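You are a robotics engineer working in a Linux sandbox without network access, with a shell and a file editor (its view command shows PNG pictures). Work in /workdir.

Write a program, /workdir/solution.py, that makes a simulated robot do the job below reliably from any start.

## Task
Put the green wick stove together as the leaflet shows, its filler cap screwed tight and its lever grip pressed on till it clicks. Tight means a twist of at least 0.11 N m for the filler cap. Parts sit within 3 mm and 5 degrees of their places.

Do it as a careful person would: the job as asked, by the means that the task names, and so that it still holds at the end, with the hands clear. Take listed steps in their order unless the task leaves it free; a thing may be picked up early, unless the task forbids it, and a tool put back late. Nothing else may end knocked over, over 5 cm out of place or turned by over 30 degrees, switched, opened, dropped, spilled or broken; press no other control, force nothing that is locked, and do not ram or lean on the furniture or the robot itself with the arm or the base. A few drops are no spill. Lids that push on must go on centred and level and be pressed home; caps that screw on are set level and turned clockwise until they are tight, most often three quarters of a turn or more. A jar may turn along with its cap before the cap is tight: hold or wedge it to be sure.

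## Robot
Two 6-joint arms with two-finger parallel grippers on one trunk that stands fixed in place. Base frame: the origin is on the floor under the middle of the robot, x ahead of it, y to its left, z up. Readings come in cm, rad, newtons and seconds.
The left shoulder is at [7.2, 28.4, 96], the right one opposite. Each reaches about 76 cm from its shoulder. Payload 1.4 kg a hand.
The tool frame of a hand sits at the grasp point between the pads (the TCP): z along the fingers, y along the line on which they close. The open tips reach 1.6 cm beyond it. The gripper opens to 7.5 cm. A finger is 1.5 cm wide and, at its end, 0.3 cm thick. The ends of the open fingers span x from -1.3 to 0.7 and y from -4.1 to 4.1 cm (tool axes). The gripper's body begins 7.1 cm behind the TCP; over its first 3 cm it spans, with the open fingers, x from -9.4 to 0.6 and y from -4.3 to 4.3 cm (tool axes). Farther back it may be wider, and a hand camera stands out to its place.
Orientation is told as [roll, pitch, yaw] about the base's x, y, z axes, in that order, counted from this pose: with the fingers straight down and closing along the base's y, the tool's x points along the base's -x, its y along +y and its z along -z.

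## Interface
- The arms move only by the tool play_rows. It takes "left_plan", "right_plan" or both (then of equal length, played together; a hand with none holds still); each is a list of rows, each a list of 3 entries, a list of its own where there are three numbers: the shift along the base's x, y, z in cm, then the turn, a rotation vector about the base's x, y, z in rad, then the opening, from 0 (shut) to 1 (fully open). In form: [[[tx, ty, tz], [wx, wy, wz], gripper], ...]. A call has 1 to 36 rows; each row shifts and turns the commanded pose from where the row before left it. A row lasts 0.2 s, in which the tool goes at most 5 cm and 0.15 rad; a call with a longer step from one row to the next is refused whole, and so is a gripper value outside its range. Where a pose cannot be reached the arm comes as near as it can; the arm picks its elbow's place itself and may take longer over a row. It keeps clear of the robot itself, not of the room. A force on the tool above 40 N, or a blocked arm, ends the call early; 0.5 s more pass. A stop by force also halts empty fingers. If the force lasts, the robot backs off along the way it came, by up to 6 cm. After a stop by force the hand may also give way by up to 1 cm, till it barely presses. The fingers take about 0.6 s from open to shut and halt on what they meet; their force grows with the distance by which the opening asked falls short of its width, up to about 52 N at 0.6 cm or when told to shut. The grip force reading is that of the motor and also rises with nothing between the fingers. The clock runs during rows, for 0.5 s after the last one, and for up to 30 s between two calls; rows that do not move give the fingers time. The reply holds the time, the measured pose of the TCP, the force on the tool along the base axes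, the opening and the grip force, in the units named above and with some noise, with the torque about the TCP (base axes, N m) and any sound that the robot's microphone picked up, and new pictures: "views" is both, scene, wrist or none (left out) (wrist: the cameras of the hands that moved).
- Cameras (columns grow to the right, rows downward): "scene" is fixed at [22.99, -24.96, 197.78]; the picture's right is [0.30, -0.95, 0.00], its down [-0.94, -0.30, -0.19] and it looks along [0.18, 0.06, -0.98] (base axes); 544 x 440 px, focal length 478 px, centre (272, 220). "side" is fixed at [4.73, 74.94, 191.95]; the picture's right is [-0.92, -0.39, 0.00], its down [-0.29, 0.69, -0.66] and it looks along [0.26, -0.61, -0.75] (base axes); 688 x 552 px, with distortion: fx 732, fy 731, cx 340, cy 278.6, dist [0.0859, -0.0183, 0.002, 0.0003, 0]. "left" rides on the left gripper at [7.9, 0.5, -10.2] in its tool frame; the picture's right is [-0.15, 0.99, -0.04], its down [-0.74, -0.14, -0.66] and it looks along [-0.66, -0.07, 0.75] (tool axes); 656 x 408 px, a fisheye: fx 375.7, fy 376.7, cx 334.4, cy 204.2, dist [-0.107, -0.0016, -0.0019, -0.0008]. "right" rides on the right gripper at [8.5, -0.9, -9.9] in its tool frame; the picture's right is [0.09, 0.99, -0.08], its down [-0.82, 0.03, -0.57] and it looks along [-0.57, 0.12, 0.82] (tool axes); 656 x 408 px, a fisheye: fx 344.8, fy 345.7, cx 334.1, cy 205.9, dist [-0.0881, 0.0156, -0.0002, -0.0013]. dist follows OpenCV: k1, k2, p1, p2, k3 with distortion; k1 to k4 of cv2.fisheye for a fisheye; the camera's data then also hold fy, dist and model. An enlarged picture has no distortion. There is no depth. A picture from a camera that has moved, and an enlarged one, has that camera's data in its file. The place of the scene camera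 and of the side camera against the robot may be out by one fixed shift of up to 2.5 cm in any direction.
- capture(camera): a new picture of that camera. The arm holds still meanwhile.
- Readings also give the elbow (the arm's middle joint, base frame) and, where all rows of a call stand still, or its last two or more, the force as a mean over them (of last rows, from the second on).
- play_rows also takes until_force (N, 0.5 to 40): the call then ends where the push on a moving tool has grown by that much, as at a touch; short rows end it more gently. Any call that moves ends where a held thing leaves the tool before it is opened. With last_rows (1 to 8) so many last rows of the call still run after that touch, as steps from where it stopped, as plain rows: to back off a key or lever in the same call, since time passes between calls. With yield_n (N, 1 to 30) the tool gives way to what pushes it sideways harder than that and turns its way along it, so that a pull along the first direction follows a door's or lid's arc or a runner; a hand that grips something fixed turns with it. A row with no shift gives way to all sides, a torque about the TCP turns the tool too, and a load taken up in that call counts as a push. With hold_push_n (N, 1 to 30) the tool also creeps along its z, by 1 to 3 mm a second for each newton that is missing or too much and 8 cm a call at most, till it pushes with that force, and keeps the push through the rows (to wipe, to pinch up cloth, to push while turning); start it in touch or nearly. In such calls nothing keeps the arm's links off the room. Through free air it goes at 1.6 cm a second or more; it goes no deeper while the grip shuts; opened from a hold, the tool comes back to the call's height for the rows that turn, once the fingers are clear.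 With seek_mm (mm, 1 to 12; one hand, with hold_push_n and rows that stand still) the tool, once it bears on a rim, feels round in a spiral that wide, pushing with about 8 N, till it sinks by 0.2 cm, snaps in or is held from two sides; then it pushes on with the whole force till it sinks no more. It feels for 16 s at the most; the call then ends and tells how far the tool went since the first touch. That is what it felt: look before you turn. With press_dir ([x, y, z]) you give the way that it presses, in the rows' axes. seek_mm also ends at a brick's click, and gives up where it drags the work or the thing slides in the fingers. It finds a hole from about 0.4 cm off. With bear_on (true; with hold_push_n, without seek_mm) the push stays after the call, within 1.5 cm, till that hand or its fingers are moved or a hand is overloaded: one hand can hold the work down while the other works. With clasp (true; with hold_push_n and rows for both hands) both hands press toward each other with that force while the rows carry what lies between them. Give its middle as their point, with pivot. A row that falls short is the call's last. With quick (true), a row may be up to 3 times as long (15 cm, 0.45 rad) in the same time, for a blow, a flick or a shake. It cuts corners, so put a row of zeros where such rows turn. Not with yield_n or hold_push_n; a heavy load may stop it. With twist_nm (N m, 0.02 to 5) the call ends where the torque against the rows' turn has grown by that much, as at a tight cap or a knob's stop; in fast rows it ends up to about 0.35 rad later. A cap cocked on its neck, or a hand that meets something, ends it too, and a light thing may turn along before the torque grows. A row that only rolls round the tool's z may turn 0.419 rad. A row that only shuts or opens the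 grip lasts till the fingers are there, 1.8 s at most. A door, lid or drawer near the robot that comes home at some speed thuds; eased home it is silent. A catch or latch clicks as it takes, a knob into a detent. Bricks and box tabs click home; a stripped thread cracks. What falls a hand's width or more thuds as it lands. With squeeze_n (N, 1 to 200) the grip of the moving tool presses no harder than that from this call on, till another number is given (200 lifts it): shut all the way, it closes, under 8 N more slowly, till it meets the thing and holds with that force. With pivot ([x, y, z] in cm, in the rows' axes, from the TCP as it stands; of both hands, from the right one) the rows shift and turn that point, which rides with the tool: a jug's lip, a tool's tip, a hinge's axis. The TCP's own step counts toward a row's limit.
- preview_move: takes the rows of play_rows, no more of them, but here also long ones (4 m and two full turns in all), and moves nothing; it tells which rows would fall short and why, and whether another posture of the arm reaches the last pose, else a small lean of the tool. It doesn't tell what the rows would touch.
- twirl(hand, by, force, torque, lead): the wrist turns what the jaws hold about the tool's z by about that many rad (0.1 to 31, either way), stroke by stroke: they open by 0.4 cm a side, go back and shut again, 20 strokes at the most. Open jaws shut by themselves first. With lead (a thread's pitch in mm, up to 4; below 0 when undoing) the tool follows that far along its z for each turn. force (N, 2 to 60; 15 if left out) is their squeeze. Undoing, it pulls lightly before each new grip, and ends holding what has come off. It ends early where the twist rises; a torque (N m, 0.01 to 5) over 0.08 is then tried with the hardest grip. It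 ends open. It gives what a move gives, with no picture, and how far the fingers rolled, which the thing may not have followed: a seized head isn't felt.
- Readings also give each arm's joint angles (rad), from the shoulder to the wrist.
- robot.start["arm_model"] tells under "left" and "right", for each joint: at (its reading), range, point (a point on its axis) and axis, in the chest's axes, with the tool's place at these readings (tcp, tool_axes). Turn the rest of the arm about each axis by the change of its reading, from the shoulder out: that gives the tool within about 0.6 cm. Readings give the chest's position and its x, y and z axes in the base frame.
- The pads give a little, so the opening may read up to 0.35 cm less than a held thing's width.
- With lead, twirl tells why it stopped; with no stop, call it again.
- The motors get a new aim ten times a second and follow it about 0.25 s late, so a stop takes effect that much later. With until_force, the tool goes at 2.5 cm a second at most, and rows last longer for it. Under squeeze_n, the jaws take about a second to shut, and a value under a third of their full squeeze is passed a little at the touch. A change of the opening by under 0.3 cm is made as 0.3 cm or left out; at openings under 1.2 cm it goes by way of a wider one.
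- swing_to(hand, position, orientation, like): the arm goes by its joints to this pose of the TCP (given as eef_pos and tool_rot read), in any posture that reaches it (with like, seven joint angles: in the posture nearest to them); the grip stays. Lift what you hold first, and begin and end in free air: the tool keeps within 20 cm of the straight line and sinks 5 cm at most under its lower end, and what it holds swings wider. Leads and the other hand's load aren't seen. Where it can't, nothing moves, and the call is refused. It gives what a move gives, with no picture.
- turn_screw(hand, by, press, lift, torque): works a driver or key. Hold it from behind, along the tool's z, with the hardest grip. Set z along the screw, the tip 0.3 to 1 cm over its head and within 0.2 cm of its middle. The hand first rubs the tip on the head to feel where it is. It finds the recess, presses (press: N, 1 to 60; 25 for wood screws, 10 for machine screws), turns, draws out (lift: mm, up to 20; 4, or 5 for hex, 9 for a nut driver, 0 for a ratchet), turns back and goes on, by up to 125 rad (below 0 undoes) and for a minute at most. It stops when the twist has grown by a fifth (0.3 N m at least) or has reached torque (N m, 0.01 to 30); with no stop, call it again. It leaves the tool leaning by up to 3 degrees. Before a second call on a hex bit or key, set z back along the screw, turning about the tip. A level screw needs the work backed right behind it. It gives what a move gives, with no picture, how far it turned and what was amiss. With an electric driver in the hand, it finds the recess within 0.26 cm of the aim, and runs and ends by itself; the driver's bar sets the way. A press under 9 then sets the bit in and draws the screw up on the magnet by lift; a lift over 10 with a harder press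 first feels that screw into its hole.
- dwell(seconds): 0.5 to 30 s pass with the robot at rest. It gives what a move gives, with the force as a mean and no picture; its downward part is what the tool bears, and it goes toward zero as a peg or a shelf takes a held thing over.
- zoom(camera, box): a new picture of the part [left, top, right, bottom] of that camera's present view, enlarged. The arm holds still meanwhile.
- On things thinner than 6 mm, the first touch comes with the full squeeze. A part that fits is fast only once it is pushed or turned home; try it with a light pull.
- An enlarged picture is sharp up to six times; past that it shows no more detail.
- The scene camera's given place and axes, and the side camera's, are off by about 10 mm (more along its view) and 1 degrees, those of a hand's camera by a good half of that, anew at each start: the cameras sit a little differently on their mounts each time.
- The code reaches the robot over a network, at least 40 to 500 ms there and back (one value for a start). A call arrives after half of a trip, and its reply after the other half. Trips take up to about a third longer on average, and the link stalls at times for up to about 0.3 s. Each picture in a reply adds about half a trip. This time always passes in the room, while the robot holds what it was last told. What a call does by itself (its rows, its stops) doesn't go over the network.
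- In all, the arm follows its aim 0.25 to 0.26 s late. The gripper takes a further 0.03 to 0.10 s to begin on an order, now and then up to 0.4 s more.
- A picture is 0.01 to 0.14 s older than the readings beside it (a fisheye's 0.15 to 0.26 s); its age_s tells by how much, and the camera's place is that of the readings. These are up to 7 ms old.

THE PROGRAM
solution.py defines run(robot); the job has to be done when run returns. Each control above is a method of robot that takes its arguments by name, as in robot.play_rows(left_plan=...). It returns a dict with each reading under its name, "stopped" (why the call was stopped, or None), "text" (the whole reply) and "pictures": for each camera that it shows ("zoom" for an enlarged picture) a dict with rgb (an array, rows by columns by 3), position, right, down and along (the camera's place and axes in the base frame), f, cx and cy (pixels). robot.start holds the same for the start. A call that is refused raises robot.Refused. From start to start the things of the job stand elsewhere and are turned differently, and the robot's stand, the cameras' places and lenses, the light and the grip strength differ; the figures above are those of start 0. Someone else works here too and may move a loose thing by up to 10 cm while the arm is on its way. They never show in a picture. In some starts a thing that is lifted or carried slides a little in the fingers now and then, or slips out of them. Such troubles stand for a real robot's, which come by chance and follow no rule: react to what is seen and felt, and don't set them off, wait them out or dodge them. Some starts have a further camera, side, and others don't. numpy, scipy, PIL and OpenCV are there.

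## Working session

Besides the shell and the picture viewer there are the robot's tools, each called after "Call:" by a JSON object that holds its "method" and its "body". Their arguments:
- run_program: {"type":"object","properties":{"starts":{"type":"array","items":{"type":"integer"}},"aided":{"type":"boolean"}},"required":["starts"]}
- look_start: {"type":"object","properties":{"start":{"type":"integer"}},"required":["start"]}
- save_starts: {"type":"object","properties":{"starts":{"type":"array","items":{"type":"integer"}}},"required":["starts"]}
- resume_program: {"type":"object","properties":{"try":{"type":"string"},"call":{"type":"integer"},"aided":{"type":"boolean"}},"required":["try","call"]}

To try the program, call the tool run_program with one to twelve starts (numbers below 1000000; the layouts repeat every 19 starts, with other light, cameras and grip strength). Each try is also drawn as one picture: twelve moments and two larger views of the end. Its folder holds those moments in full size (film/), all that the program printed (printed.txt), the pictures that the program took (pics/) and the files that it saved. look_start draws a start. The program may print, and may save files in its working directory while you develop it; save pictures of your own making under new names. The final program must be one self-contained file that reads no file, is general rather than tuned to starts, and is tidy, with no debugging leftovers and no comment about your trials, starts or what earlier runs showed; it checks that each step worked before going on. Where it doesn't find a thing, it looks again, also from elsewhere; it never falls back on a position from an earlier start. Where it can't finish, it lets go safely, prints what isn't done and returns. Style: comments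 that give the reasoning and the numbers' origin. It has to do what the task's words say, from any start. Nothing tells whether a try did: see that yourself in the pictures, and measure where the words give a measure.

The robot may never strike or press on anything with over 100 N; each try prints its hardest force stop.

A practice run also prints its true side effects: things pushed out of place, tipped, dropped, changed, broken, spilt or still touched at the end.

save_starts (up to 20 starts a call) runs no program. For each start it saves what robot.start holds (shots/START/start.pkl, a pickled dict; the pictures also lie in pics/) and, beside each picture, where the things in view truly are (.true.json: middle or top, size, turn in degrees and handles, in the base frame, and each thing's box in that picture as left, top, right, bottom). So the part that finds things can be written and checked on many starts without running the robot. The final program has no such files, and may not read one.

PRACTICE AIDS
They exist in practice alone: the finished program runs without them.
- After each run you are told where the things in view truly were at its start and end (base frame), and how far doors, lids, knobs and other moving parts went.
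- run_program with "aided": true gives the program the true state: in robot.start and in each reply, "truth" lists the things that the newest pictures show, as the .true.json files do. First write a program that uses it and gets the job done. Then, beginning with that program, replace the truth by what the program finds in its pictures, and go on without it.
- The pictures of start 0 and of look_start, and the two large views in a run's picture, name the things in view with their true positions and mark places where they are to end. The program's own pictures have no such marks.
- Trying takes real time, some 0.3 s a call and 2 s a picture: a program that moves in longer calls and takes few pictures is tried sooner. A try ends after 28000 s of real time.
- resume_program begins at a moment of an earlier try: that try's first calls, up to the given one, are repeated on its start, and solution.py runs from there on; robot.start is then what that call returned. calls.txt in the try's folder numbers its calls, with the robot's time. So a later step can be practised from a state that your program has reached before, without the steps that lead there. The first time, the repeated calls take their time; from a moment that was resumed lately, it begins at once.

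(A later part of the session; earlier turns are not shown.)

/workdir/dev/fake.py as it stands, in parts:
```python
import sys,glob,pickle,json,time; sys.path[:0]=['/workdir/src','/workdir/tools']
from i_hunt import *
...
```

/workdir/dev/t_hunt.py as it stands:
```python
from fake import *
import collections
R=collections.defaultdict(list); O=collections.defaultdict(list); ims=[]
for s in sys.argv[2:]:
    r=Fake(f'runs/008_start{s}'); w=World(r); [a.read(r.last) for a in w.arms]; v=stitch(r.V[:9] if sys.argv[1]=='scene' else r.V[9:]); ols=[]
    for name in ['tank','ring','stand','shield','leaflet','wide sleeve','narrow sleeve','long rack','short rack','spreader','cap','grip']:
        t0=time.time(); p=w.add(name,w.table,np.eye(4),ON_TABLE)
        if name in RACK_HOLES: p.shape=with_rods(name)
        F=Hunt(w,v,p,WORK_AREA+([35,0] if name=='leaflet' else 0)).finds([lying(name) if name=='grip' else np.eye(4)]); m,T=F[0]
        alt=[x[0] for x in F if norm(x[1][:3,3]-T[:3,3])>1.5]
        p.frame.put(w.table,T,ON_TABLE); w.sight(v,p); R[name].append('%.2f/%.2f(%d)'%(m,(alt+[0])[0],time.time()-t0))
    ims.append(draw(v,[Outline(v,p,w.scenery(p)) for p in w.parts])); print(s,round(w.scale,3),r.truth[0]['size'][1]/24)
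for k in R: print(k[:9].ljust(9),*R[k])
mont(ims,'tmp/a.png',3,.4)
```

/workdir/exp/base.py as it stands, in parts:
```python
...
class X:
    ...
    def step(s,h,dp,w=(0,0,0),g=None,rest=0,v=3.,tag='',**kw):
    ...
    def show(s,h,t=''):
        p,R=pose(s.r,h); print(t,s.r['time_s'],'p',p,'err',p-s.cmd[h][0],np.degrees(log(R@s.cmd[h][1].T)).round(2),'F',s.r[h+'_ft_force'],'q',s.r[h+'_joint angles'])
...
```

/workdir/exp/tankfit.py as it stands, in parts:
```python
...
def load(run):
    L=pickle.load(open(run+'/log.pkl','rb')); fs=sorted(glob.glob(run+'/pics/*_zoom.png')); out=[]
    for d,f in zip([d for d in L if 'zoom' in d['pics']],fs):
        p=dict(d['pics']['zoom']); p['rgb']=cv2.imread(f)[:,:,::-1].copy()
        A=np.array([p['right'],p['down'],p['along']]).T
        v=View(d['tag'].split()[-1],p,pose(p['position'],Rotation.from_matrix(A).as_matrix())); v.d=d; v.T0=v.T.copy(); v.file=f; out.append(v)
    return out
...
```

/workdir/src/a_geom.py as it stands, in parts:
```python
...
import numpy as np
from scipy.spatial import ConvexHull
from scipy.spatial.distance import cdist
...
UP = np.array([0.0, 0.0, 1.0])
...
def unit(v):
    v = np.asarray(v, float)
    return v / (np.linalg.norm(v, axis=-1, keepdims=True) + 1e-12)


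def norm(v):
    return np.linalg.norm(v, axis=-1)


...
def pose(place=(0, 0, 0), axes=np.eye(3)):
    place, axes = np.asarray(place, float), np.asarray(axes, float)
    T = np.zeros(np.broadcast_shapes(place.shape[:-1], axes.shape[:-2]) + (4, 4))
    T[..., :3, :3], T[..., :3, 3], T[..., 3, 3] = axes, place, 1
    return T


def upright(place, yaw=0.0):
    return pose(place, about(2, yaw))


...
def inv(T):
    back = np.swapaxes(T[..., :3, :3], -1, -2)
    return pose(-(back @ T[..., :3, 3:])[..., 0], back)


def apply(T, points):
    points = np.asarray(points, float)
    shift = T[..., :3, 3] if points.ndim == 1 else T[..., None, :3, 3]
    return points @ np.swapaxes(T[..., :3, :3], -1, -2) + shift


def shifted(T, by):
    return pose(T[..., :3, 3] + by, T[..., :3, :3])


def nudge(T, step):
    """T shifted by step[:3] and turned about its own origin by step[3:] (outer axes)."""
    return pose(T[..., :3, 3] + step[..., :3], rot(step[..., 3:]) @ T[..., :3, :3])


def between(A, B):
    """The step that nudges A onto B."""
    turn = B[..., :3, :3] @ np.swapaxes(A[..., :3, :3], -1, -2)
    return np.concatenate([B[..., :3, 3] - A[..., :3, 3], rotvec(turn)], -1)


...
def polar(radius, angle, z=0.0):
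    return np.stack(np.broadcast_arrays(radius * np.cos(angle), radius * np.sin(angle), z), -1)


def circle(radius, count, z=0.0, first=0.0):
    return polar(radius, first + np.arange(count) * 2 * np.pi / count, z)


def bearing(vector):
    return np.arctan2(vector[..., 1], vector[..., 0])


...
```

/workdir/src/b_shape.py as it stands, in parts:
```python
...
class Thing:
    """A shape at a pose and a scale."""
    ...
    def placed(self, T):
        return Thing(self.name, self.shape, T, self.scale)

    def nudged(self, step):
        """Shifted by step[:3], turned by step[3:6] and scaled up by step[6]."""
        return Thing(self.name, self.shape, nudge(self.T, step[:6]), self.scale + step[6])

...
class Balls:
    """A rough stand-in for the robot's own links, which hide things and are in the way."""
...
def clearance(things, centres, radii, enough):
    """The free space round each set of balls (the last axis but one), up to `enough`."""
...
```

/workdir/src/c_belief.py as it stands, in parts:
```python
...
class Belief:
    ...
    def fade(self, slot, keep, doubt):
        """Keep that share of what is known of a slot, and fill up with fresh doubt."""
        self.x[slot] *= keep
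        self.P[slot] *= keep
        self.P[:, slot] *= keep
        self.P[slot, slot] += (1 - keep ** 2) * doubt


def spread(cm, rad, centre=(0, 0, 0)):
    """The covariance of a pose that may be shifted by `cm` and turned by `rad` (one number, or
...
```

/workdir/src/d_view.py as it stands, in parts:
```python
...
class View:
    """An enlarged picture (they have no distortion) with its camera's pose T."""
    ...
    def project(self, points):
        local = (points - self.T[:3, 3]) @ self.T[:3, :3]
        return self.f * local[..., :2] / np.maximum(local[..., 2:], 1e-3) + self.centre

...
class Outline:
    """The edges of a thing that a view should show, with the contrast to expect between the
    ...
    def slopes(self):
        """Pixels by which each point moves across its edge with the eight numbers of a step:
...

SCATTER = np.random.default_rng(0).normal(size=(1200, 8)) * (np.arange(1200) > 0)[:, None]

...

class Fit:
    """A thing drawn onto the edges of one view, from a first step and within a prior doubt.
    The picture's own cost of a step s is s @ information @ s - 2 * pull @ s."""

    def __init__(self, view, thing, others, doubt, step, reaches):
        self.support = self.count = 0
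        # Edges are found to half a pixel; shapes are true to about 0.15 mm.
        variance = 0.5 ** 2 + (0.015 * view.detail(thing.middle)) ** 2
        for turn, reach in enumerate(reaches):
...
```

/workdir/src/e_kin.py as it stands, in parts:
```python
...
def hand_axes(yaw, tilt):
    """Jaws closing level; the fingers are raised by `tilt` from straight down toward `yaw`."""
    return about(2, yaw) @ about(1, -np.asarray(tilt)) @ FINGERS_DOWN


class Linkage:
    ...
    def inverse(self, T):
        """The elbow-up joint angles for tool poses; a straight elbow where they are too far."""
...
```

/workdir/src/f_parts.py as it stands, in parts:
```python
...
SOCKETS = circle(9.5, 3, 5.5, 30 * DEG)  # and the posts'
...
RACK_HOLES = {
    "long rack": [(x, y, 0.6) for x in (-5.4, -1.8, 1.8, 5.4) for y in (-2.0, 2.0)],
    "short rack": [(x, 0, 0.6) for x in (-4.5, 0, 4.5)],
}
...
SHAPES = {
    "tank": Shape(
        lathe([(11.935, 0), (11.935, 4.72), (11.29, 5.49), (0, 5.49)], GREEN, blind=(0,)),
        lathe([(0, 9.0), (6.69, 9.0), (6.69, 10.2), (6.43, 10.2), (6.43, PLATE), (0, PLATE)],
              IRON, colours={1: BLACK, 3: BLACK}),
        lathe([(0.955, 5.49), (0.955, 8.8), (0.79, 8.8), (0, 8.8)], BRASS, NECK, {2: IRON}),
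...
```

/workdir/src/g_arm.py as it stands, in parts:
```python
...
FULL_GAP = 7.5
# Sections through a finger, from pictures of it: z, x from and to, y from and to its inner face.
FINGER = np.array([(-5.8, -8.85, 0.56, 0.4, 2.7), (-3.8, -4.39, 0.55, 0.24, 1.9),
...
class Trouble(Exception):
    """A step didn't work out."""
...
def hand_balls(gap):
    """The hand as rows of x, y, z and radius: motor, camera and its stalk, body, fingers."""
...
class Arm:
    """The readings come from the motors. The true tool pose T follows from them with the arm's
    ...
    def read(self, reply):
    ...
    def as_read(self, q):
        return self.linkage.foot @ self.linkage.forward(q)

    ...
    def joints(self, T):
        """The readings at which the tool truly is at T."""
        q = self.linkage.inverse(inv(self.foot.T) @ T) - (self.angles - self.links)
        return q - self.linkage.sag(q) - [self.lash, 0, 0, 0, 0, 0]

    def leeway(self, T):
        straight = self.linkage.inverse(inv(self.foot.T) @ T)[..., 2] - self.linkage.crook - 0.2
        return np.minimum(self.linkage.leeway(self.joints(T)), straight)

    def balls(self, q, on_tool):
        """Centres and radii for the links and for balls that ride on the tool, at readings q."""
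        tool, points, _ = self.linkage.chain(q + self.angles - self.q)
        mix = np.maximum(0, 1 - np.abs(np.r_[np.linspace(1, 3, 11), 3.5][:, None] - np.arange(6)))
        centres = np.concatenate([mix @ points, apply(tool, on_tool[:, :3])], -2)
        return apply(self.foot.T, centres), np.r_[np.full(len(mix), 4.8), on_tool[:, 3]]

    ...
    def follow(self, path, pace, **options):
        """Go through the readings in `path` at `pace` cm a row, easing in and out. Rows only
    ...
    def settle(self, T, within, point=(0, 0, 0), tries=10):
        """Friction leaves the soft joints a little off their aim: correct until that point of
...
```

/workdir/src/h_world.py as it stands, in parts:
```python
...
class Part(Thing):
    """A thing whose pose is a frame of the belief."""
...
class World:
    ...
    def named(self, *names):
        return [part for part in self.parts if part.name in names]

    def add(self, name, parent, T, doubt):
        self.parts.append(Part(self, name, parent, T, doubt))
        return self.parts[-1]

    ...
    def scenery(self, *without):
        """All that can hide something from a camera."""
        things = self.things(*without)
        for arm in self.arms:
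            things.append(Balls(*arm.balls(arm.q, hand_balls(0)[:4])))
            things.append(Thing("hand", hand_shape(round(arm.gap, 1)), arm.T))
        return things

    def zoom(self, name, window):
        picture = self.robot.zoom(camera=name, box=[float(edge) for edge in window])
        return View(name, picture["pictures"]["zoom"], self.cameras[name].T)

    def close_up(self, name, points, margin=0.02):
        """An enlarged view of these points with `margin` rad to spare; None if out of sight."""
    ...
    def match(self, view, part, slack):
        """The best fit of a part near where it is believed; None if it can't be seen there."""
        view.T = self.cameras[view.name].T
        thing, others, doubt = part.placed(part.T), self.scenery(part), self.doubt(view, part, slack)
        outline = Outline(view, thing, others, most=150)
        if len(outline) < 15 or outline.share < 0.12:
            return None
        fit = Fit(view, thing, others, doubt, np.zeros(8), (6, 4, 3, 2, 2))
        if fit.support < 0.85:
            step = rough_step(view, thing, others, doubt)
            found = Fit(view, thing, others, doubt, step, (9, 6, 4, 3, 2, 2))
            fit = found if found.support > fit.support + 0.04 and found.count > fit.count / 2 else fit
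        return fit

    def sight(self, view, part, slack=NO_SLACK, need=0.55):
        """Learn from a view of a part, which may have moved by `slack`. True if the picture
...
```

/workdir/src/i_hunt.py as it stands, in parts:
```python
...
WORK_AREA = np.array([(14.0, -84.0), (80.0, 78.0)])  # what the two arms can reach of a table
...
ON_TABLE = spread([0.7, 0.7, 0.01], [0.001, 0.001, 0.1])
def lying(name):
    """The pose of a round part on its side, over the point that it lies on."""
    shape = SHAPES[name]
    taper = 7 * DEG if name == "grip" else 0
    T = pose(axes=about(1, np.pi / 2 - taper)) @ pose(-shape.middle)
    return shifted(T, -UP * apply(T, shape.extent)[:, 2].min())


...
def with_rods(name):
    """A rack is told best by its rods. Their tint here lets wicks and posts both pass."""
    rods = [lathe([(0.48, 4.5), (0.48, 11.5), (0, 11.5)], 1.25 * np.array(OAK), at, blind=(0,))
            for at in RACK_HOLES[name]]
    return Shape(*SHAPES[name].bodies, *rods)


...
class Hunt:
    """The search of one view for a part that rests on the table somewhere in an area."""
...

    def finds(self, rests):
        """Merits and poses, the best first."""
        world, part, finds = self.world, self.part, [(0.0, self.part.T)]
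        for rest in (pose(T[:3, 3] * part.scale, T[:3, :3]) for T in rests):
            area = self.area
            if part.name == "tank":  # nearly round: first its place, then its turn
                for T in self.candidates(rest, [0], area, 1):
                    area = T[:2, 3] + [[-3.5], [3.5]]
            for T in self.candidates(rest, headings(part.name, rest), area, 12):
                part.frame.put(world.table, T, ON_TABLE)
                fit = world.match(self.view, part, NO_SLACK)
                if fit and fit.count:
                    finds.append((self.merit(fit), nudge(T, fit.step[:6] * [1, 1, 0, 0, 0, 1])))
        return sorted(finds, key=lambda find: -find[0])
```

```bash
cd /workdir && cat > src/j_route.py <<'E'
from i_hunt import *

# ---------------------------------------------------------------------------
# Moving an arm through free air
# ---------------------------------------------------------------------------

LEEWAY = 0.08  # rad kept from joint limits: the command lies up to that far from the reading
BERTH = 2.5  # cm kept from all things on the way, about thrice the arm's lag across its path


def load_balls(arm):
    """The hand and what it holds."""
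    balls = hand_balls(round(arm.gap, 1))
    if arm.held:
        skin = apply(inv(arm.T), arm.held.at(arm.held.shape.skin(2.0)))
        balls = np.r_[balls, np.insert(skin, 3, 0.0, 1)]
    return balls


def obstacles(world, arm):
    other = world.other(arm)
    return world.things(arm.held) + [Balls(*other.balls(other.q, hand_balls(round(other.gap, 1))))]


def room(world, arm, q, enough, things=None, balls=None):
    """The free space round the arm at readings q."""
    centres, radii = arm.balls(q, load_balls(arm) if balls is None else balls)
    return np.minimum(clearance(things or obstacles(world, arm), centres, radii, enough),
                      np.min(centres[..., 2] - radii, -1) - world.level)


def route(world, arm, goal, berth):
    """Readings to go through: the shortest way along a random road map, checked lazily."""
    things, balls = obstacles(world, arm), load_balls(arm)
    random = np.random.default_rng(0)
    along = np.clip(random.uniform(-0.3, 1.3, (900, 1)), 0, 1)
    detour = random.normal([0, 0, 7, 0, 0, 0], [7, 7, 6, 0.1, 0.1, 0.25], (900, 6))
    tools = nudge(arm.as_read(arm.q + along * (goal - arm.q)), detour * random.uniform(0.2, 1.8, (900, 1)))
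    nodes = arm.linkage.inverse(inv(arm.linkage.foot) @ tools)
    nodes = np.r_[[arm.q, goal], nodes[arm.linkage.leeway(nodes) > LEEWAY][:250]]
    free = room(world, arm, nodes, berth, things, balls)
    nodes = nodes[(free > berth - 0.01) | (np.arange(len(nodes)) < 2)]
    marks = apply(arm.as_read(nodes), [(0, 0, 4), (10, 0, -12), (-9, 0, -8)]).reshape(-1, 9)
    lengths = cdist(marks, marks) / np.sqrt(3) + 2  # each corner costs 2 cm

    @functools.lru_cache(None)
    def clear(a, b):
        q = np.linspace(nodes[a], nodes[b], int(lengths[a, b] / 1.2) + 3)
        # Near its ends the way may be as tight as they are.
        near_ends = free[:2] - 0.2 + 0.12 * cdist(apply(arm.as_read(q), (0, 0, 4)), marks[:2, :3])
        return np.all(room(world, arm, q, berth, things, balls) >= np.minimum(near_ends.min(1), berth))

    for _ in range(600):
        before = dijkstra(lengths, indices=1, return_predecessors=True)[1]
        if before[0] < 0:
            break
        way = [0]
        while way[-1] != 1:
            way.append(before[way[-1]])
        blocked = next((leg for leg in zip(way, way[1:]) if not clear(*leg)), None)
        if blocked is None:
            return nodes[way[1:]]
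        lengths[blocked] = lengths[blocked[::-1]] = np.inf
    if berth > 1.5:
        return route(world, arm, goal, berth / 2)
    raise Trouble(f"the {arm.side} arm has no free way")


def travel(world, arm, T, berth=BERTH):
    goal = arm.joints(T)
    for _ in range(3):
        if arm.follow(route(world, arm, goal, berth), 3.0 if arm.held else 4.0):
            return
    raise Trouble(f"the {arm.side} arm was stopped on its way")


def aimed(arm, place, target):
    """Tool poses at these places whose camera looks at the target, between the fingers."""
    mount, yaw, tilt = arm.camera.local, bearing(target - place), 0.0
    for _ in range(6):
        camera = pose(place, hand_axes(yaw, tilt + 0 * yaw)) @ mount
        tilt = tilt + 1.2 * (np.arcsin(unit(target - camera[..., :3, 3])[..., 2])
                             - np.arcsin(camera[..., 2, 2]))
    return pose(place, hand_axes(yaw, tilt))


def park(world, arm):
    """Out to the side and a little back, where the arm hides nothing of the table."""
    angle = arm.outward * 1.85
    T = arm.linkage.foot @ pose(polar(26, angle, 7), hand_axes(angle, 0.35))
    if norm(between(arm.T, T)[:3]) > 5:
        travel(world, arm, T)


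def watch(world, arm, target):
    """Out of the other arm's way, with the hand's camera on the target from the side."""
    foot = arm.linkage.foot[:3, 3]
    angle = arm.outward * max(0.5, arm.outward * bearing(target - foot) + 1.15)
    places = np.array([foot * [1, 1, 0] + polar(radius, angle, world.level + height)
                       for height in (30, 27, 33) for radius in (27, 23, 31)])
    poses = aimed(arm, places, target)
    good = (arm.leeway(poses) > LEEWAY) & (room(world, arm, arm.joints(poses), 5) > 4)
    if not good.any():
        park(world, arm)
    elif norm(between(arm.T, poses[good][0]) * [1, 1, 1, 20, 20, 20]) > 5:
        travel(world, arm, poses[good][0])


def viewpoints(world, arm, target, count, berth):
    """Tool poses as different from each other as can be that have the target well in view."""
    random = np.random.default_rng(1)
    foot = arm.linkage.foot[:3, 3]
    places = foot * [1, 1, 0] + polar(random.uniform(22, 58, 1500),
                                      bearing(target - foot) + random.uniform(-0.8, 0.8, 1500),
                                      world.level + random.uniform(17, 36, 1500))
    poses = nudge(aimed(arm, places, target), random.normal(0, [0, 0, 0, 0.2, 0.2, 0.3], (1500, 6)))
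    seen = apply(inv(poses @ arm.camera.local), target)
    poses = poses[(np.abs(seen[:, 0]) < 0.55 * seen[:, 2]) & (np.abs(seen[:, 1] / seen[:, 2] + 0.2) < 0.25)
                  & (seen[:, 2] > 24) & (arm.leeway(poses) > 0.2)]
    poses = poses[room(world, arm, arm.joints(poses), berth + 1) > berth]
    q, chosen = arm.joints(poses) * [2, 2, 1, 1, 1, 0.7], []
    for _ in range(min(count, len(poses))):
        chosen.append(cdist(q, np.r_[[q.mean(0)], q[chosen]]).min(1).argmax())
    return sorted(poses[chosen], key=lambda T: -arm.outward * bearing(T[:3, 3] - foot))
E
sed -i 's/^from scipy.spatial import ConvexHull/from scipy.sparse.csgraph import dijkstra\nfrom scipy.spatial import ConvexHull/' src/a_geom.py
sed -i 's/np.r_\[np.linspace(1, 3, 11), 3.5\]/np.r_[np.linspace(1.4, 3, 9), 3.5]/' src/g_arm.py
cat > src/k_survey.py <<'E'
from j_route import *

# ---------------------------------------------------------------------------
# The first look round, and getting to know the robot's own errors
# ---------------------------------------------------------------------------

ANYWHERE = spread([2.5, 2.5, 0.01], [0.001, 0.001, 0.15])
IN_RACK = spread([0.08, 0.08, 0.05], [0.02, 0.02, 0])  # the holes are wider than the rods
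SURE = 0.62  # the merit that true finds pass in a close-up


def panorama(world, name):
    """All that a fixed camera sees, three times as sharp: nine enlarged pictures joined."""
    third = np.array(world.robot.start["pictures"][name]["rgb"].shape[1::-1]) / 3
    tiles = [world.zoom(name, [*third * tile, *third * tile + third]) for tile in np.ndindex(3, 3)]
    f = np.median([tile.f for tile in tiles])
    low = f * np.min([-(tile.centre + 0.5) / tile.f for tile in tiles], 0)
    high = f * np.max([(tile.size - tile.centre - 0.5) / tile.f for tile in tiles], 0)
    width, height = np.round(high - low).astype(int)
    rgb = np.zeros((height, width, 3), np.uint8)
    for tile in tiles:
        placing = np.c_[np.eye(2) * f / tile.f, -low - 0.5 - tile.centre * f / tile.f]
        cv2.warpAffine(np.ascontiguousarray(tile.rgb), placing, (width, height), rgb,
                       borderMode=cv2.BORDER_TRANSPARENT)
    return View(name, dict(rgb=rgb, f=f, cx=-low[0], cy=-low[1]), tiles[0].T)


def around(place, reach):
    return place[:2] + np.array([[-reach], [reach]])


def spot(world, view, part, rests, area):
    """Search a view for a part and check the best finds in a close-up; whether it was found."""
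    checked = []
    for merit, T in Hunt(world, view, part, area).finds(rests):
        thing = part.placed(T)
        if merit < max([0.45] + [best - 0.25 for best, _ in checked]) or len(checked) > 2:
            break
        if all(norm(thing.middle - part.placed(old).middle) > 2 for _, old in checked):
            close = world.close_up(view.name, thing.at(part.shape.extent), 0.03) or view
            checked.append(Hunt(world, close, part, area).finds(rests, around(thing.middle, 1.6))[0])
    merit, T = max(checked, key=lambda find: find[0], default=(0, None))
    if merit < SURE:
        return False
    part.frame.put(world.table, T, ANYWHERE)
    if part.name != "leaflet":
        world.sight(world.close_up(view.name, part.at(part.shape.extent)), part)
    return True


def sweep(world, area):
    """Views of an area from the hands' cameras, for what the fixed ones don't show."""
    for arm in world.arms:
        foot = arm.linkage.foot[:3, 3]
        for y in np.arange(area[0, 1] + 10, area[1, 1], 25):
            target = np.array([area[:, 0].mean(), y, world.level])
            for T in viewpoints(world, arm, target, 2, 6) if abs(y - foot[1]) < 45 else ():
                travel(world, arm, T, 5)
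                view = world.close_up(arm.side, target + circle(20, 8))
                if view:
                    yield view
        park(world, arm)


def calibrate(world, arm, tank):
    """The hands are read some degrees off. Views of the tank from many postures tell by what."""
    for turn, T in enumerate(viewpoints(world, arm, tank.middle, 9, 7)):
        travel(world, arm, T, 6)
        view = world.close_up(arm.side, tank.at(tank.shape.extent), 0.12 if turn < 2 else 0.03)
        # The filter's first steps are too long for its linear model: trust them less.
        world.belief.fade(arm.play, 0, arm.PLAY * max(1, 4 - turn) ** 2)
        world.sight(view, tank, need=0.7)
        world.belief.fade(arm.play, 0, arm.PLAY)
    park(world, arm)


def fill_racks(world):
    """Which rod stands in which hole: the three that suit the long, dark shape best are posts."""
    rods, leads = [], []
    for rack in world.named(*RACK_HOLES):
        rack.shape = SHAPES[rack.name]
        holes = rack.at(RACK_HOLES[rack.name])
        views = [world.close_up(name, np.r_[holes, holes + 15 * UP]) for name in world.fixed]
        for hole in holes:
            rods.append((rack, pose(hole)))
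            leads.append(0.0)
            for view, name in itertools.product(filter(None, views), ("post", "wick")):
                thing = Thing(name, SHAPES[name], pose(hole), world.scale)
                outline = Outline(view, thing, world.scenery())
                if len(outline) > 8:
                    leads[-1] += np.mean(outline.search(5)[1]) * (1 if name == "post" else -1)
    for rank, index in enumerate(np.argsort(leads)[::-1]):
        rack, T = rods[index]
        world.add("post" if rank < len(SOCKETS) else "wick", rack.frame, T, IN_RACK)


def survey(world):
    for arm in world.arms:
        park(world, arm)
    names = ["tank", "ring", "stand", "shield", "wide sleeve", "leaflet", "narrow sleeve",
             "long rack", "short rack", "spreader", "grip", "cap"]  # the plainest to see first
    missing = [Part(world, name, world.table, np.eye(4), ANYWHERE) for name in names]

    def search(views):
        for view in views if missing else ():
            for part in list(missing):
                part.shape = with_rods(part.name) if part.name in RACK_HOLES else part.shape
                area = WORK_AREA + [35 * (part.name == "leaflet"), 0]
                if spot(world, view, part, [lying("grip") if part.name == "grip" else np.eye(4)], area):
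                    world.parts.append(part)
                    missing.remove(part)
            if not missing:
                break

    search(panorama(world, name) for name in world.fixed)
    tank = world.named("tank")[0]
    for name in world.fixed:
        world.sight(world.close_up(name, tank.at(tank.shape.extent), 0.06), tank, need=0.7)
    fill_racks(world)
    for arm in world.arms:
        calibrate(world, arm, tank)
    search(sweep(world, WORK_AREA))
    return missing
E
python3 - <<'E'
p='/workdir/src/i_hunt.py'; s=open(p).read()
s=s.replace('''    def finds(self, rests):
        """Merits and poses, the best first."""''','''    def finds(self, rests, within=None):
        """Merits and poses, the best first."""''').replace("            area = self.area\n","            area = self.area if within is None else within\n")
open(p,'w').write(s)
E
cat > dev/harness.py <<'E'
"""Dev wrapper: logs calls and sightings of the program in src/ without touching it."""
import sys,time,pickle,os,json,glob,importlib,traceback,re
sys.path[:0]=['/workdir/src','/workdir/tools','/workdir/dev']
import numpy as np, cv2
np.set_printoptions(precision=2,suppress=True,linewidth=220)
S=dict(n=0,f=None,k=0,truth={},t=0,t0=time.time())
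def log(*a):
    if S['f'] is None: S['f']=open('log.txt','w',buffering=1)
    print('%d'%S['n'],*a,file=S['f'])
class Spy:
    def __init__(s,robot): s.r=robot; s.start=robot.start; s.Refused=robot.Refused
    def __getattr__(s,k):
        if k.startswith('__') or k=='r': raise AttributeError(k)
        def f(**kw):
            try: r=getattr(s.r,k)(**kw)
            except s.Refused as e: S['n']+=1; log('REFUSED',k,e); raise
            S['n']+=1; S['t']=r.get('time_s',S['t'])
            if r.get('truth'): S['truth']=r['truth']
            extra=[l for l in r['text'].split('\n') if l.strip() and not re.match(r'(time_s|left_|right_|chest )',l)] if 'time_s' in r else []
            if extra or r.get('stopped'): log('TEXT',k,r.get('stopped'),' | '.join(extra)[:400])
            return r
        return f
def draw(v,ols):
    im=v.rgb[:,:,::-1].copy()
    for o in ols:
        if not len(o): continue
        px=v.project(o.thing.at(o.own)); ok=o.search(2.)[1]>.33
        for p,k in zip(px,ok): cv2.circle(im,tuple(np.round(p*8).astype(int)),7,(255,255,0) if k else (255,0,255),-1,cv2.LINE_AA,3)
    return im[::-1,::-1] if v.name in('left','right') else im
def patch(M):
    W=M.World; sight,match,settle=W.sight,W.match,M.Arm.settle
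    def match2(s,*a,**k): S['fit']=match(s,*a,**k); return S['fit']
    def sight2(s,view,part,*a,**k):
        S['fit']=None; L0=part.frame.local; g0=part.frame.guess; C=view and s.cameras[view.name].T
        r=sight(s,view,part,*a,**k); f=S['fit']; S['k']+=1
        if f and f.count:
            log(' see#%d'%S['k'],view.name,part.name,r,'sup %.2f n%d sh%.2f'%(f.support,f.count,f.outline.share),'step',f.step[:3],f.step[3:6]/M.DEG,'sw %.3f'%f.step[7],'LOOSE' if part.frame.guess is not g0 else '')
            T=view.T; view.T=C; cv2.imwrite('s%04d.jpg'%S['k'],draw(view,[f.outline]),[1,80]); view.T=T
        else: log(' see',view and view.name,part.name,r)
        return r
    def settle2(s,*a,**k):
        n=S['n']; r=settle(s,*a,**k); log(' settle',s.side,'%.3f'%r,'calls',S['n']-n,'F',s.force); return r
    W.match,W.sight,M.Arm.settle=match2,sight2,settle2
def save(world,tag):
    r=world.robot; world.robot=None; pickle.dump((world,r.start,S['n']+S.get('base',0)),open(f'ck_{tag}.pkl','wb')); world.robot=r
    log('CHECKPOINT',tag,'sim',S['t'],'real',round(time.time()-S['t0']))
def restore(robot,path):
    world,start,S['base']=pickle.load(open(path,'rb')); robot.start=start; world.robot=robot; return world
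def report(world):
    for p in world.parts: log('  ',p.name,p.middle,'yaw %.0f'%np.degrees(np.arctan2(p.T[1,0],p.T[0,0])))
    b=world.belief; log('scale %.4f level %.2f'%(world.scale,world.level))
    for a in world.arms: log(a.side,'zeros',b.x[a.zeros]*57.3,'sd',np.sqrt(np.diag(b.P)[a.zeros])*57.3,'cam',b.x[a.camera.slot][:3],'sd',np.sqrt(np.diag(b.P)[a.camera.slot][:3]))
E
cat > solution.py <<'E'
import sys; sys.path.insert(0,'/workdir/dev')
from harness import *
import k_survey as M
def run(robot):
    patch(M); w=M.World(Spy(robot))
    try: log('missing',[p.name for p in M.survey(w)])
    except Exception: log(traceback.format_exc())
    report(w); save(w,'survey')
E
```

```text
(no output)
```

Call:
{"method": "run_program", "body": {"starts": [20], "aided": true}}

```text
start 20: the program ran to its end; ended at 144 s after 83 calls; force stops 0; side effects: none; picture: runs/009_start20/film.png
truly, at the start (base frame, cm): stove tank middle [41.6, -11.1, 78.1], turned -92.0 degrees; stove wick middle [32.6, -39.5, 79.1], turned 136.0 degrees; stove wick middle [36.5, -39.2, 79.1], turned -54.0 degrees; stove wick middle [33.2, -46.5, 79.1], turned -145.0 degrees; stove wick middle [33.5, -50.0, 79.1], turned 92.0 degrees; stove wick middle [36.8, -42.7, 79.1], turned 40.0 degrees; stove wick middle [24.8, 8.8, 79.1], turned -19.0 degrees; stove wick middle [37.1, -46.2, 79.1], turned 49.0 degrees; stove wick middle [37.4, -49.6, 79.1], turned 82.0 degrees; narrow burner sleeve middle [28.7, 33.5, 77.0], turned -155.0 degrees; wide burner sleeve middle [27.8, -31.2, 77.5], turned -90.0 degrees; heat shield middle [52.6, -38.2, 78.0], turned 30.0 degrees; flame spreader middle [25.6, 20.9, 74.6], turned 161.0 degrees; stove post middle [32.9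, -43.0, 80.8], turned -121.0 degrees; stove post middle [24.8, 4.5, 80.8], turned -83.0 degrees; stove post middle [24.9, 0.1, 80.8], turned 101.0 degrees
truly, at the end (base frame, cm): stove tank middle [41.6, -11.1, 78.1], turned -92.0 degrees; stove wick middle [32.6, -39.5, 79.1], turned 136.0 degrees; stove wick middle [36.5, -39.2, 79.1], turned -54.0 degrees; stove wick middle [33.2, -46.5, 79.1], turned -145.0 degrees; stove wick middle [33.5, -50.0, 79.1], turned 92.0 degrees; stove wick middle [36.8, -42.7, 79.1], turned 40.0 degrees; stove wick middle [24.8, 8.8, 79.1], turned -19.0 degrees; stove wick middle [37.1, -46.2, 79.1], turned 49.0 degrees; stove wick middle [37.4, -49.6, 79.1], turned 82.0 degrees; narrow burner sleeve middle [28.7, 33.5, 77.0], turned -155.0 degrees; wide burner sleeve middle [27.8, -31.2, 77.5], turned -90.0 degrees; heat shield middle [52.6, -38.2, 78.0], turned 30.0 degrees; flame spreader middle [25.6, 20.9, 74.6], turned 161.0 degrees; stove post middle [32.9, -43.0, 80.8], turned -121.0 degrees; stove post middle [24.8, 4.5, 80.8], turned -83.0 degrees; stove post middle [24.9, 0.1, 80.8], turned 101.0 degrees
```

```bash
cd /workdir && cut -c1-170 runs/009_start20/log.txt; tail -3 runs/009_start20/calls.txt | cut -c1-200
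```

```text
1 TEXT play_rows None left joints allow a turn about the tool's z of: [2.094, -2.094]
2 TEXT play_rows None right joints allow a turn about the tool's z of: [2.094, -2.094]
15  see#1 scene tank True sup 0.98 n600 sh0.73 step [0.15 0.02 0.13] [ 0.1   0.24 -0.01] sw 0.002 
17  see#2 scene ring True sup 0.94 n460 sh0.70 step [0.01 0.   0.02] [ 0.03  0.02 -0.02] sw -0.002 
19  see#3 scene stand True sup 0.97 n521 sh0.68 step [ 0.04 -0.02 -0.05] [ 0.06  0.07 -0.01] sw -0.007 
21  see#4 scene shield True sup 0.92 n296 sh0.87 step [ 0.05 -0.02  0.01] [-0.02  0.02  1.73] sw -0.010 
23  see#5 scene wide sleeve True sup 0.97 n302 sh0.86 step [-0.01  0.    0.01] [-0.01  0.04  0.01] sw -0.003 
26  see#6 scene narrow sleeve True sup 0.90 n258 sh0.87 step [ 0.01  0.02 -0.  ] [-0.02  0.01  4.79] sw 0.004 
29  see#7 scene long rack True sup 0.79 n600 sh0.86 step [ 0.16 -0.13  0.03] [-0.01 -0.    0.  ] sw -0.021 
33  see#8 scene short rack True sup 0.71 n456 sh0.84 step [-0.07 -0.07 -0.01] [-0.03 -0.01  0.  ] sw -0.017 
35  see#9 scene spreader True sup 0.99 n189 sh0.61 step [0.02 0.03 0.  ] [-0.01  0.   -0.  ] sw -0.003 
37  see#10 scene grip True sup 0.86 n76 sh0.68 step [-0.04  0.02 -0.  ] [ 0.01 -0.    0.4 ] sw 0.002 
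39  see#11 scene cap True sup 0.72 n86 sh0.80 step [-0.03  0.01  0.  ] [0.01 0.   0.12] sw 0.037 
40  see#12 scene tank True sup 0.97 n600 sh0.75 step [ 0.   -0.   -0.02] [-0.   -0.01 -0.01] sw 0.014 
41  see#13 side tank True sup 0.97 n600 sh0.72 step [-0.98  0.15 -0.56] [-0.1   0.4   0.42] sw 0.004 
46 TEXT play_rows None left joints allow a turn about the tool's z of: [0.873, -3.491]
47  see#14 left tank True sup 0.91 n600 sh0.68 step [ 0.99  1.5  -1.92] [ 1.36 -4.64 -1.16] sw 0.014 
48 TEXT play_rows None left joints allow a turn about the tool's z of: [0.873, -3.491]
49  see#15 left tank True sup 0.82 n600 sh0.53 step [0.85 0.33 0.89] [-0.01 -0.79  0.25] sw 0.008 
50 TEXT play_rows None left joints allow a turn about the tool's z of: [0.524, -0.873]
51  see#16 left tank True sup 0.84 n535 sh0.46 step [-0.35 -0.28 -0.22] [-0.08 -0.03 -0.08] sw 0.002 
52 TEXT play_rows None left joints allow a turn about the tool's z of: [0.698, -3.491]
53  see#17 left tank True sup 0.89 n600 sh0.64 step [-0.16 -0.09  0.13] [-0.15 -0.07  0.03] sw 0.008 
54 TEXT play_rows None left joints allow a turn about the tool's z of: [1.047, -3.142]
55  see#18 left tank True sup 0.89 n600 sh0.61 step [ 0.05  0.13 -0.26] [0.12 0.14 0.06] sw -0.004 
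56 TEXT play_rows None left joints allow a turn about the tool's z of: [2.443, -2.094]
57  see#19 left tank True sup 0.88 n600 sh0.67 step [0.37 0.09 0.16] [ 0.04 -0.28  0.18] sw 0.004 
58 TEXT play_rows None left joints allow a turn about the tool's z of: [1.571, -0.175]
59  see#20 left tank True sup 0.89 n575 sh0.51 step [-0.05 -0.39  0.08] [-0.31  0.01  0.03] sw 0.001 
60 TEXT play_rows None left joints allow a turn about the tool's z of: [2.443, -1.745]
61  see#21 left tank True sup 0.90 n600 sh0.68 step [ 0.01 -0.01  0.01] [-0.03  0.03 -0.  ] sw -0.000 
62 TEXT play_rows None left joints allow a turn about the tool's z of: [3.142, -1.047]
63  see#22 left tank True sup 0.89 n600 sh0.61 step [-0.02 -0.02 -0.01] [-0.05  0.08 -0.  ] sw -0.002 
64 TEXT play_rows None left joints allow a turn about the tool's z of: [2.094, -2.269]
65 TEXT play_rows None right joints allow a turn about the tool's z of: [3.665, -0.524]
66  see#23 right tank False sup 0.51 n600 sh0.62 step [-1.96  1.08 -1.87] [0.68 0.04 4.36] sw -0.036 
67 TEXT play_rows None right joints allow a turn about the tool's z of: [4.014, -0.349]
68  see#24 right tank False sup 0.51 n600 sh0.65 step [-1.08  1.27 -2.32] [ 0.59 -0.48  2.44] sw -0.034 
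69 TEXT play_rows None right joints allow a turn about the tool's z of: [4.014, -0.349]
70  see#25 right tank True sup 0.88 n600 sh0.63 step [-1.12  0.14 -2.66] [-4.3   2.14  3.54] sw 0.004 
71 TEXT play_rows None right joints allow a turn about the tool's z of: [4.014, -0.175]
72  see#26 right tank True sup 0.89 n600 sh0.61 step [ 0.47 -0.6   0.86] [0.59 0.62 0.74] sw 0.001 
73 TEXT play_rows None right joints allow a turn about the tool's z of: [0.349, -3.84]
74  see#27 right tank True sup 0.93 n600 sh0.62 step [-0.02 -0.79 -0.03] [-0.1   0.21 -0.06] sw 0.001 
75 TEXT play_rows None right joints allow a turn about the tool's z of: [1.396, -2.967]
76  see#28 right tank True sup 0.88 n600 sh0.54 step [0.16 0.06 0.02] [-0.02 -0.05 -0.19] sw -0.001 
77 TEXT play_rows None right joints allow a turn about the tool's z of: [2.094, -2.269]
78  see#29 right tank True sup 0.92 n600 sh0.66 step [ 0.1  -0.03  0.1 ] [ 0.08 -0.13 -0.01] sw 0.002 
79 TEXT play_rows None right joints allow a turn about the tool's z of: [1.047, -3.142]
80  see#30 right tank True sup 0.90 n600 sh0.58 step [-0.09 -0.12 -0.03] [-0.03  0.08 -0.16] sw 0.004 
81 TEXT play_rows None right joints allow a turn about the tool's z of: [0.524, -3.665]
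82  see#31 right tank True sup 0.89 n600 sh0.68 step [ 0.12 -0.05  0.04] [-0.02 -0.08 -0.02] sw 0.005 
83 TEXT play_rows None right joints allow a turn about the tool's z of: [2.269, -2.094]
83 missing []
83    tank [ 41.77 -11.4   78.43] yaw 88
83    ring [41.49 17.26 74.88] yaw 48
83    stand [ 51.55 -57.89  74.81] yaw 82
83    shield [ 52.81 -38.53  78.33] yaw 8
83    wide sleeve [ 28.   -31.56  77.84] yaw 0
83    leaflet [66.97 11.39 86.18] yaw -2
83    narrow sleeve [28.73 33.16 77.36] yaw 12
83    long rack [ 35.25 -44.94  75.66] yaw 95
83    short rack [24.91  4.13 75.66] yaw 91
83    spreader [25.64 20.57 74.87] yaw -0
83    grip [ 38.85 -34.19  74.41] yaw -107
83    cap [ 22.21 -24.76  74.4 ] yaw -0
83    post [24.91  4.13 81.09] yaw 0
83    post [24.98 -0.21 81.09] yaw 0
83    post [ 33.17 -43.38  81.09] yaw 0
83    wick [24.84  8.47 79.39] yaw 0
83    wick [ 33.48 -46.84  79.39] yaw 0
83    wick [ 37.64 -49.95  79.39] yaw 0
83    wick [ 33.8  -50.29  79.39] yaw 0
83    wick [ 37.32 -46.49  79.39] yaw 0
83    wick [ 37.01 -43.04  79.39] yaw 0
83    wick [ 32.86 -39.93  79.39] yaw 0
83    wick [ 36.7  -39.58  79.39] yaw 0
83 scale 0.9702 level 73.48
83 left zeros [ 0.41 -0.21 -0.28  3.99  0.64 -1.69] sd [0.75 0.23 0.38 0.37 0.12 0.51] cam [ 0.09 -0.11 -0.44] sd [0.08 0.12 0.17]
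83 right zeros [-0.43 -0.14 -0.18 -2.54 -2.93  4.3 ] sd [0.76 0.26 0.43 0.38 0.16 0.52] cam [ 0.47  0.   -0.12] sd [0.06 0.12 0.13]
83 CHECKPOINT survey sim 143.8 real 170
81 137.9 s play_rows
82 138.0 s zoom
83 143.8 s play_rows
```

```bash
cd /workdir && sed -i "s/(time_s|left_|right_|chest )/(time_s|left_|right_|chest |left joints|right joints)/" dev/harness.py && python3 - <<'E'
p='/workdir/src/d_view.py'; s=open(p).read()
a=s.index('SCATTER = '); b=s.index('class Fit')
s=s[:a]+'''def rough_steps(view, thing, others, doubt):
    """First guesses for a fit: try poses scattered as the doubt allows, then ever closer round
    the best of them. The wider the doubt, the more guesses there are to ask for."""
    variances, axes = np.linalg.eigh(doubt)
    root, random = axes * np.sqrt(np.maximum(variances, 0)), np.random.default_rng(0)
    pixels = np.sqrt(np.mean(norm(Outline(view, thing, others, most=100).slopes() @ root) ** 2))
    for _ in range(int(np.clip(pixels / 6, pixels > 2, 5))):
        best = np.zeros((12, 8))
        for size in 1.3 / 2.5 ** np.arange(5):
            outline = Outline(view, thing.nudged(root @ best[0]), others,
                              np.clip(size * pixels / 7, 1.5, 10), most=120)
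            if size * pixels < 2 or len(outline) < 8:
                break
            trials = np.r_[best, np.repeat(best, 100, 0) + random.normal(0, size, (1200, 8))]
            scores = outline.scores(nudge(thing.T, (trials @ root.T)[:, :6]), 120)
            best = trials[np.argsort(0.001 * norm(trials) ** 2 - scores)[:12]]
        yield root @ best[0]


'''+s[b:]
open(p,'w').write(s)
p='/workdir/src/h_world.py'; s=open(p).read()
a=s.index('        if fit.support < 0.85:'); b=s.index('        return fit\n')
s=s[:a]+'''        for step in rough_steps(view, thing, others, doubt) if fit.support < 0.85 else ():
            found = Fit(view, thing, others, doubt, step, (9, 6, 4, 3, 2, 2))
            if found.support > fit.support + 0.04 and found.count > fit.count / 2:
                fit = found
            if fit.support > 0.8:
                break
'''+s[b:]
open(p,'w').write(s)
E
cat > src/l_plan.py <<'E'
from k_survey import *

# ---------------------------------------------------------------------------
# Choosing the arm and the grasp
# ---------------------------------------------------------------------------

PINCH = np.array([0, 0, 0.8])  # on the tool: half way from its centre point to the fingertips
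# For a hand heading along the part's x: where it pinches, the width there, and the free space
# that each finger gets. The hand may come from any heading, so sleeves are taken by their wall
# and rings by their band at the side, where the fingers lie along it.
PINCHES = {
    "grip": [((0, 0, 1.7), 2.1, 0.8)],
    "cap": [((0, 0, 1.25), 3.1, 0.9)],
    "wick": [((0, 0, 10.1), 0.9, 0.65)],
    "narrow sleeve": [((0, 0, 6.0), 5.68, 0.9)],
    "spreader": [((0, 0, 2.3), 1.4, 0.8)],
    "wide sleeve": [((0, y, 7.8), 0.15, 0.7) for y in (-4.78, 4.78)],
    "shield": [((0, y, 9.0), 0.15, 0.55) for y in (-6.0, 6.0)],
    "post": [((0, 0, 12.9), 1.18, 0.65)],
    "ring": [((0, y, 1.9), 4.64, 0.9) for y in (-8.65, 8.65)],
    "stand": [((0, y, 1.15), 1.1, 0.7) for y in (-7.5, 7.5)],
}
# How far a part rises from its seat till it is free of it, and a little more.
SEAT_DEPTH = {"grip": 1.4, "cap": 1.5, "wick": 9.7, "narrow sleeve": 2.1, "spreader": 0.8,
              "wide sleeve": 10.1, "shield": 10.1, "post": 3.0, "ring": 1.4, "stand": 1.1}
YAWS, TILTS = np.arange(48) * 7.5 * DEG, np.arange(-2, 13) * 7.5 * DEG
GOOD = 0.55  # a quality above which no detour is worth looking for


def grasps(part):
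    """Tool poses in the part's frame, by pinch, tilt and heading."""
    points = np.array([point for point, _, _ in PINCHES[part.name]]) * part.scale
    ahead = pose(points[:, None, None], hand_axes(0.0, TILTS[:, None])) @ pose(-PINCH)
    return upright((0, 0, 0), YAWS) @ ahead


def open_gap(part):
    _, width, spare = PINCHES[part.name][0]
    return round(min(width * part.scale + 2 * spare, FULL_GAP), 1)


def quality(world, arm, part, T, rise):
    """How well each grasp of a part at T serves, with a straight way `rise` cm up from it:
    about 1 with ample joint leeway and room round the hand, 0 if it can't be done."""
    tools, balls = T @ grasps(part), hand_balls(open_gap(part))
    leeway = np.minimum(arm.leeway(tools), arm.leeway(shifted(tools, rise * UP)))
    heights = tools[..., 2, :3] @ balls[:, :3].T + tools[..., 2, 3:] - balls[:, 3] - world.level
    body = heights[..., balls[:, 2] < -3].min(-1)
    use = (leeway > LEEWAY) & (body > 0.8) & (heights.min(-1) > -0.1) & (np.abs(tools[..., 2, 1]) < 0.14)
    centres = apply(tools[use], balls[:, :3])
    free = clearance(world.things(part), centres + np.multiply.outer([0, 1.5, 3.5], UP)[:, None, None],
                     balls[:, 3], 1.0).min(0)
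    free *= clearance([part.placed(T)], centres, balls[:, 3], 0.3) > 0.1
    scores = np.clip([leeway[use] / 0.3, free / 0.5, body[use] / 2], 0, 2)
    tilt = np.arccos(-tools[use][:, 2, 2])
    result = np.zeros(use.shape)
    result[use] = (free > 0.05) * np.minimum(scores.min(0), 1) * (0.8 + 0.05 * scores.sum(0) - 0.1 * tilt)
    return result


def alike(part, qualities):
    """The best among the grasps that the part's symmetry makes the same."""
    return qualities.reshape(*qualities.shape[:-1], SYMMETRY.get(part.name, len(YAWS)), -1).max(-2)


def seats(world, name):
    """Where parts of that name belong, in the tank's frame."""
    ring = SOCKETS[0, 2] + 14.5 - 1.4
    heights = {"spreader": PLATE + 8.0 - 0.8, "ring": ring, "stand": ring + 1.8}
    places = {"grip": [PIN - 1.4 * UP], "cap": [NECK - 1.5 * UP], "wick": TUBES, "post": SOCKETS}
    return pose(np.array(places.get(name, [heights.get(name, PLATE) * UP])) * world.scale)
E
cat > dev/t_reach.py <<'E'
from fake import *
from l_plan import *
for s in range(19):
    class R: start=pickle.load(open(f'shots/{s}/start.pkl','rb'))
    tr=json.load(open(f'shots/{s}/pics/000_scene.true.json'))['things']; w=World(R); t=tr[0]; yaw=(t['yaw']+180)*DEG
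    w.table.guess=pose([0,0,t['foot_top_z'][0]]); tank=w.add('tank',w.table,upright(np.r_[t['centre'][:2],w.level]-polar(1.55,yaw),yaw),ON_TABLE)
    N={'stove wick':'wick','stove post':'post','narrow burner sleeve':'narrow sleeve','wide burner sleeve':'wide sleeve','heat shield':'shield','flame spreader':'spreader'}
    for x in tr[1:]: w.add(N[x['name']],w.table,pose(np.r_[x['centre'][:2],x['foot_top_z'][0]]),ON_TABLE)
    out=[]; P=w.parts[1:]; w.parts=[tank]
    for name in('wick','post','narrow sleeve','spreader','wide sleeve','shield'):
        ps=[p for p in P if p.name==name]
        A=np.array([[alike(p,quality(w,a,p,p.T,5.5 if name in('wick','post') else 4)) for a in w.arms] for p in ps]); B=np.array([[alike(ps[0],quality(w,a,ps[0],tank.T@S,SEAT_DEPTH[name]+2)) for a in w.arms] for S in seats(w,name)])
        V=np.minimum(A[:,None],B[None]).reshape(len(A),len(B),-1).max(-1); out.append('%s %.1f/%.1f'%(name[:4],V.min(),V.max(1).min()))
    for name in('cap','grip','ring','stand'):
        p=Part(w,name,w.table,np.eye(4),ON_TABLE); B=[quality(w,a,p,tank.T@seats(w,name)[0],4).max((0,2)) for a in w.arms]
        out.append(name+' '+'|'.join('%d..%d'%(TILTS[b>.3].min()/DEG,TILTS[b>.3].max()/DEG) if (b>.3).any() else '-' for b in B))
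    print(s,tank.T[:2,3].round(),*out)
E
python3 dev/t_reach.py
```

```text
0 [ 51. -13.] wick 0.7/0.7 post 1.0/1.1 narr 1.0/1.0 spre 1.0/1.0 wide 1.0/1.0 shie 1.0/1.0 cap 29..67|-14..67 grip -14..67|-14..67 ring 45..75|-14..75 stand 45..67|-14..67
1 [ 42. -13.] wick 0.7/0.7 post 1.0/1.1 narr 1.0/1.0 spre 1.1/1.1 wide 1.0/1.0 shie 1.0/1.0 cap -14..67|-14..59 grip -14..67|-14..67 ring -14..75|-14..75 stand 29..67|-14..67
2 [ 45. -19.] wick 0.7/0.7 post 1.0/1.1 narr 1.0/1.0 spre 1.0/1.0 wide 1.0/1.0 shie 1.0/1.0 cap 29..67|-14..59 grip -|-14..67 ring 45..75|-14..75 stand 45..67|-14..67
3 [ 46. -15.] wick 0.7/0.7 post 1.0/1.1 narr 1.0/1.0 spre 1.0/1.0 wide 1.0/1.0 shie 1.0/1.0 cap 29..67|-14..67 grip -14..67|-14..67 ring 37..75|-14..75 stand 45..67|-14..67
4 [60. -8.] wick 0.7/0.7 post 1.0/1.0 narr 1.0/1.0 spre 0.0/0.0 wide 1.0/1.0 shie 1.0/1.0 cap 29..67|-14..67 grip 29..67|37..67 ring 52..75|29..75 stand 52..67|37..67
5 [54. 10.] wick 0.7/0.7 post 1.0/1.1 narr 1.0/1.0 spre 1.0/1.0 wide 1.0/1.0 shie 1.0/1.0 cap -14..67|-14..67 grip -14..67|59..67 ring -14..75|45..75 stand -14..67|45..67
6 [61. -9.] wick 0.7/0.7 post 1.0/1.0 narr 0.8/0.8 spre 0.0/0.0 wide 1.0/1.0 shie 1.0/1.0 cap 37..67|-14..67 grip 29..67|37..67 ring 52..75|37..75 stand 59..67|37..67
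7 [ 51. -21.] wick 0.7/0.7 post 1.0/1.1 narr 1.0/1.0 spre 1.1/1.1 wide 1.0/1.0 shie 1.0/1.0 cap 37..67|-14..67 grip 37..67|-14..67 ring 52..75|-14..75 stand 59..67|-14..67
8 [ 45. -27.] wick 0.7/0.7 post 1.0/1.1 narr 1.1/1.1 spre 1.1/1.1 wide 1.0/1.0 shie 1.0/1.0 cap 45..67|-14..67 grip 29..67|-14..67 ring 59..75|-14..75 stand 59..67|-14..67
9 [60. -9.] wick 0.7/0.7 post 1.0/1.0 narr 1.0/1.0 spre 1.0/1.0 wide 1.0/1.0 shie 1.0/1.0 cap 29..67|-14..67 grip 37..67|45..67 ring 52..75|29..75 stand 52..67|37..67
10 [ 42. -12.] wick 0.7/0.7 post 1.0/1.1 narr 1.0/1.0 spre 1.0/1.0 wide 1.0/1.0 shie 1.0/1.0 cap -14..67|-14..59 grip -14..67|-14..67 ring -14..75|-14..75 stand 29..67|-14..67
11 [ 52. -11.] wick 0.7/0.7 post 1.0/1.1 narr 1.0/1.0 spre 1.0/1.0 wide 1.0/1.0 shie 1.0/1.0 cap 22..67|-14..67 grip -14..67|-14..67 ring 45..75|-14..75 stand 45..67|-14..67
12 [ 47. -16.] wick 0.7/0.7 post 1.0/1.1 narr 1.0/1.0 spre 1.1/1.1 wide 1.0/1.0 shie 1.0/1.0 cap -14..67|-14..67 grip 22..67|-14..67 ring 45..75|-14..75 stand 45..67|-14..67
13 [41. -6.] wick 0.7/0.7 post 1.0/1.1 narr 1.0/1.0 spre 1.0/1.0 wide 1.0/1.0 shie 1.0/1.0 cap -14..67|-14..67 grip -14..67|-14..67 ring -14..75|-14..75 stand 22..67|-14..67
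14 [ 48. -27.] wick 0.7/0.7 post 1.0/1.1 narr 1.0/1.0 spre 1.0/1.0 wide 1.0/1.0 shie 1.0/1.0 cap 37..67|-14..67 grip 45..67|-14..67 ring 59..75|-14..75 stand 67..67|-14..67
15 [ 43. -23.] wick 0.7/0.7 post 1.0/1.1 narr 1.1/1.1 spre 1.0/1.0 wide 1.0/1.0 shie 1.0/1.0 cap 37..67|-14..67 grip -14..67|-14..67 ring 45..75|-14..75 stand 52..67|-14..67
16 [47. 12.] wick 0.7/0.7 post 1.0/1.1 narr 1.1/1.1 spre 1.1/1.1 wide 1.0/1.0 shie 1.0/1.0 cap -14..67|-14..67 grip -14..67|59..67 ring -14..75|37..75 stand -14..67|37..67
17 [ 50. -13.] wick 0.7/0.7 post 1.0/1.1 narr 1.0/1.0 spre 1.0/1.0 wide 1.0/1.0 shie 1.0/1.0 cap -|-14..67 grip -14..67|-14..67 ring 37..75|-14..75 stand 45..67|-14..67
18 [ 46. -25.] wick 0.7/0.7 post 1.0/1.1 narr 1.0/1.0 spre 1.1/1.1 wide 1.0/1.0 shie 1.0/1.0 cap 45..67|-14..67 grip 29..67|-14..67 ring 59..75|-14..75 stand 59..67|-14..67
```

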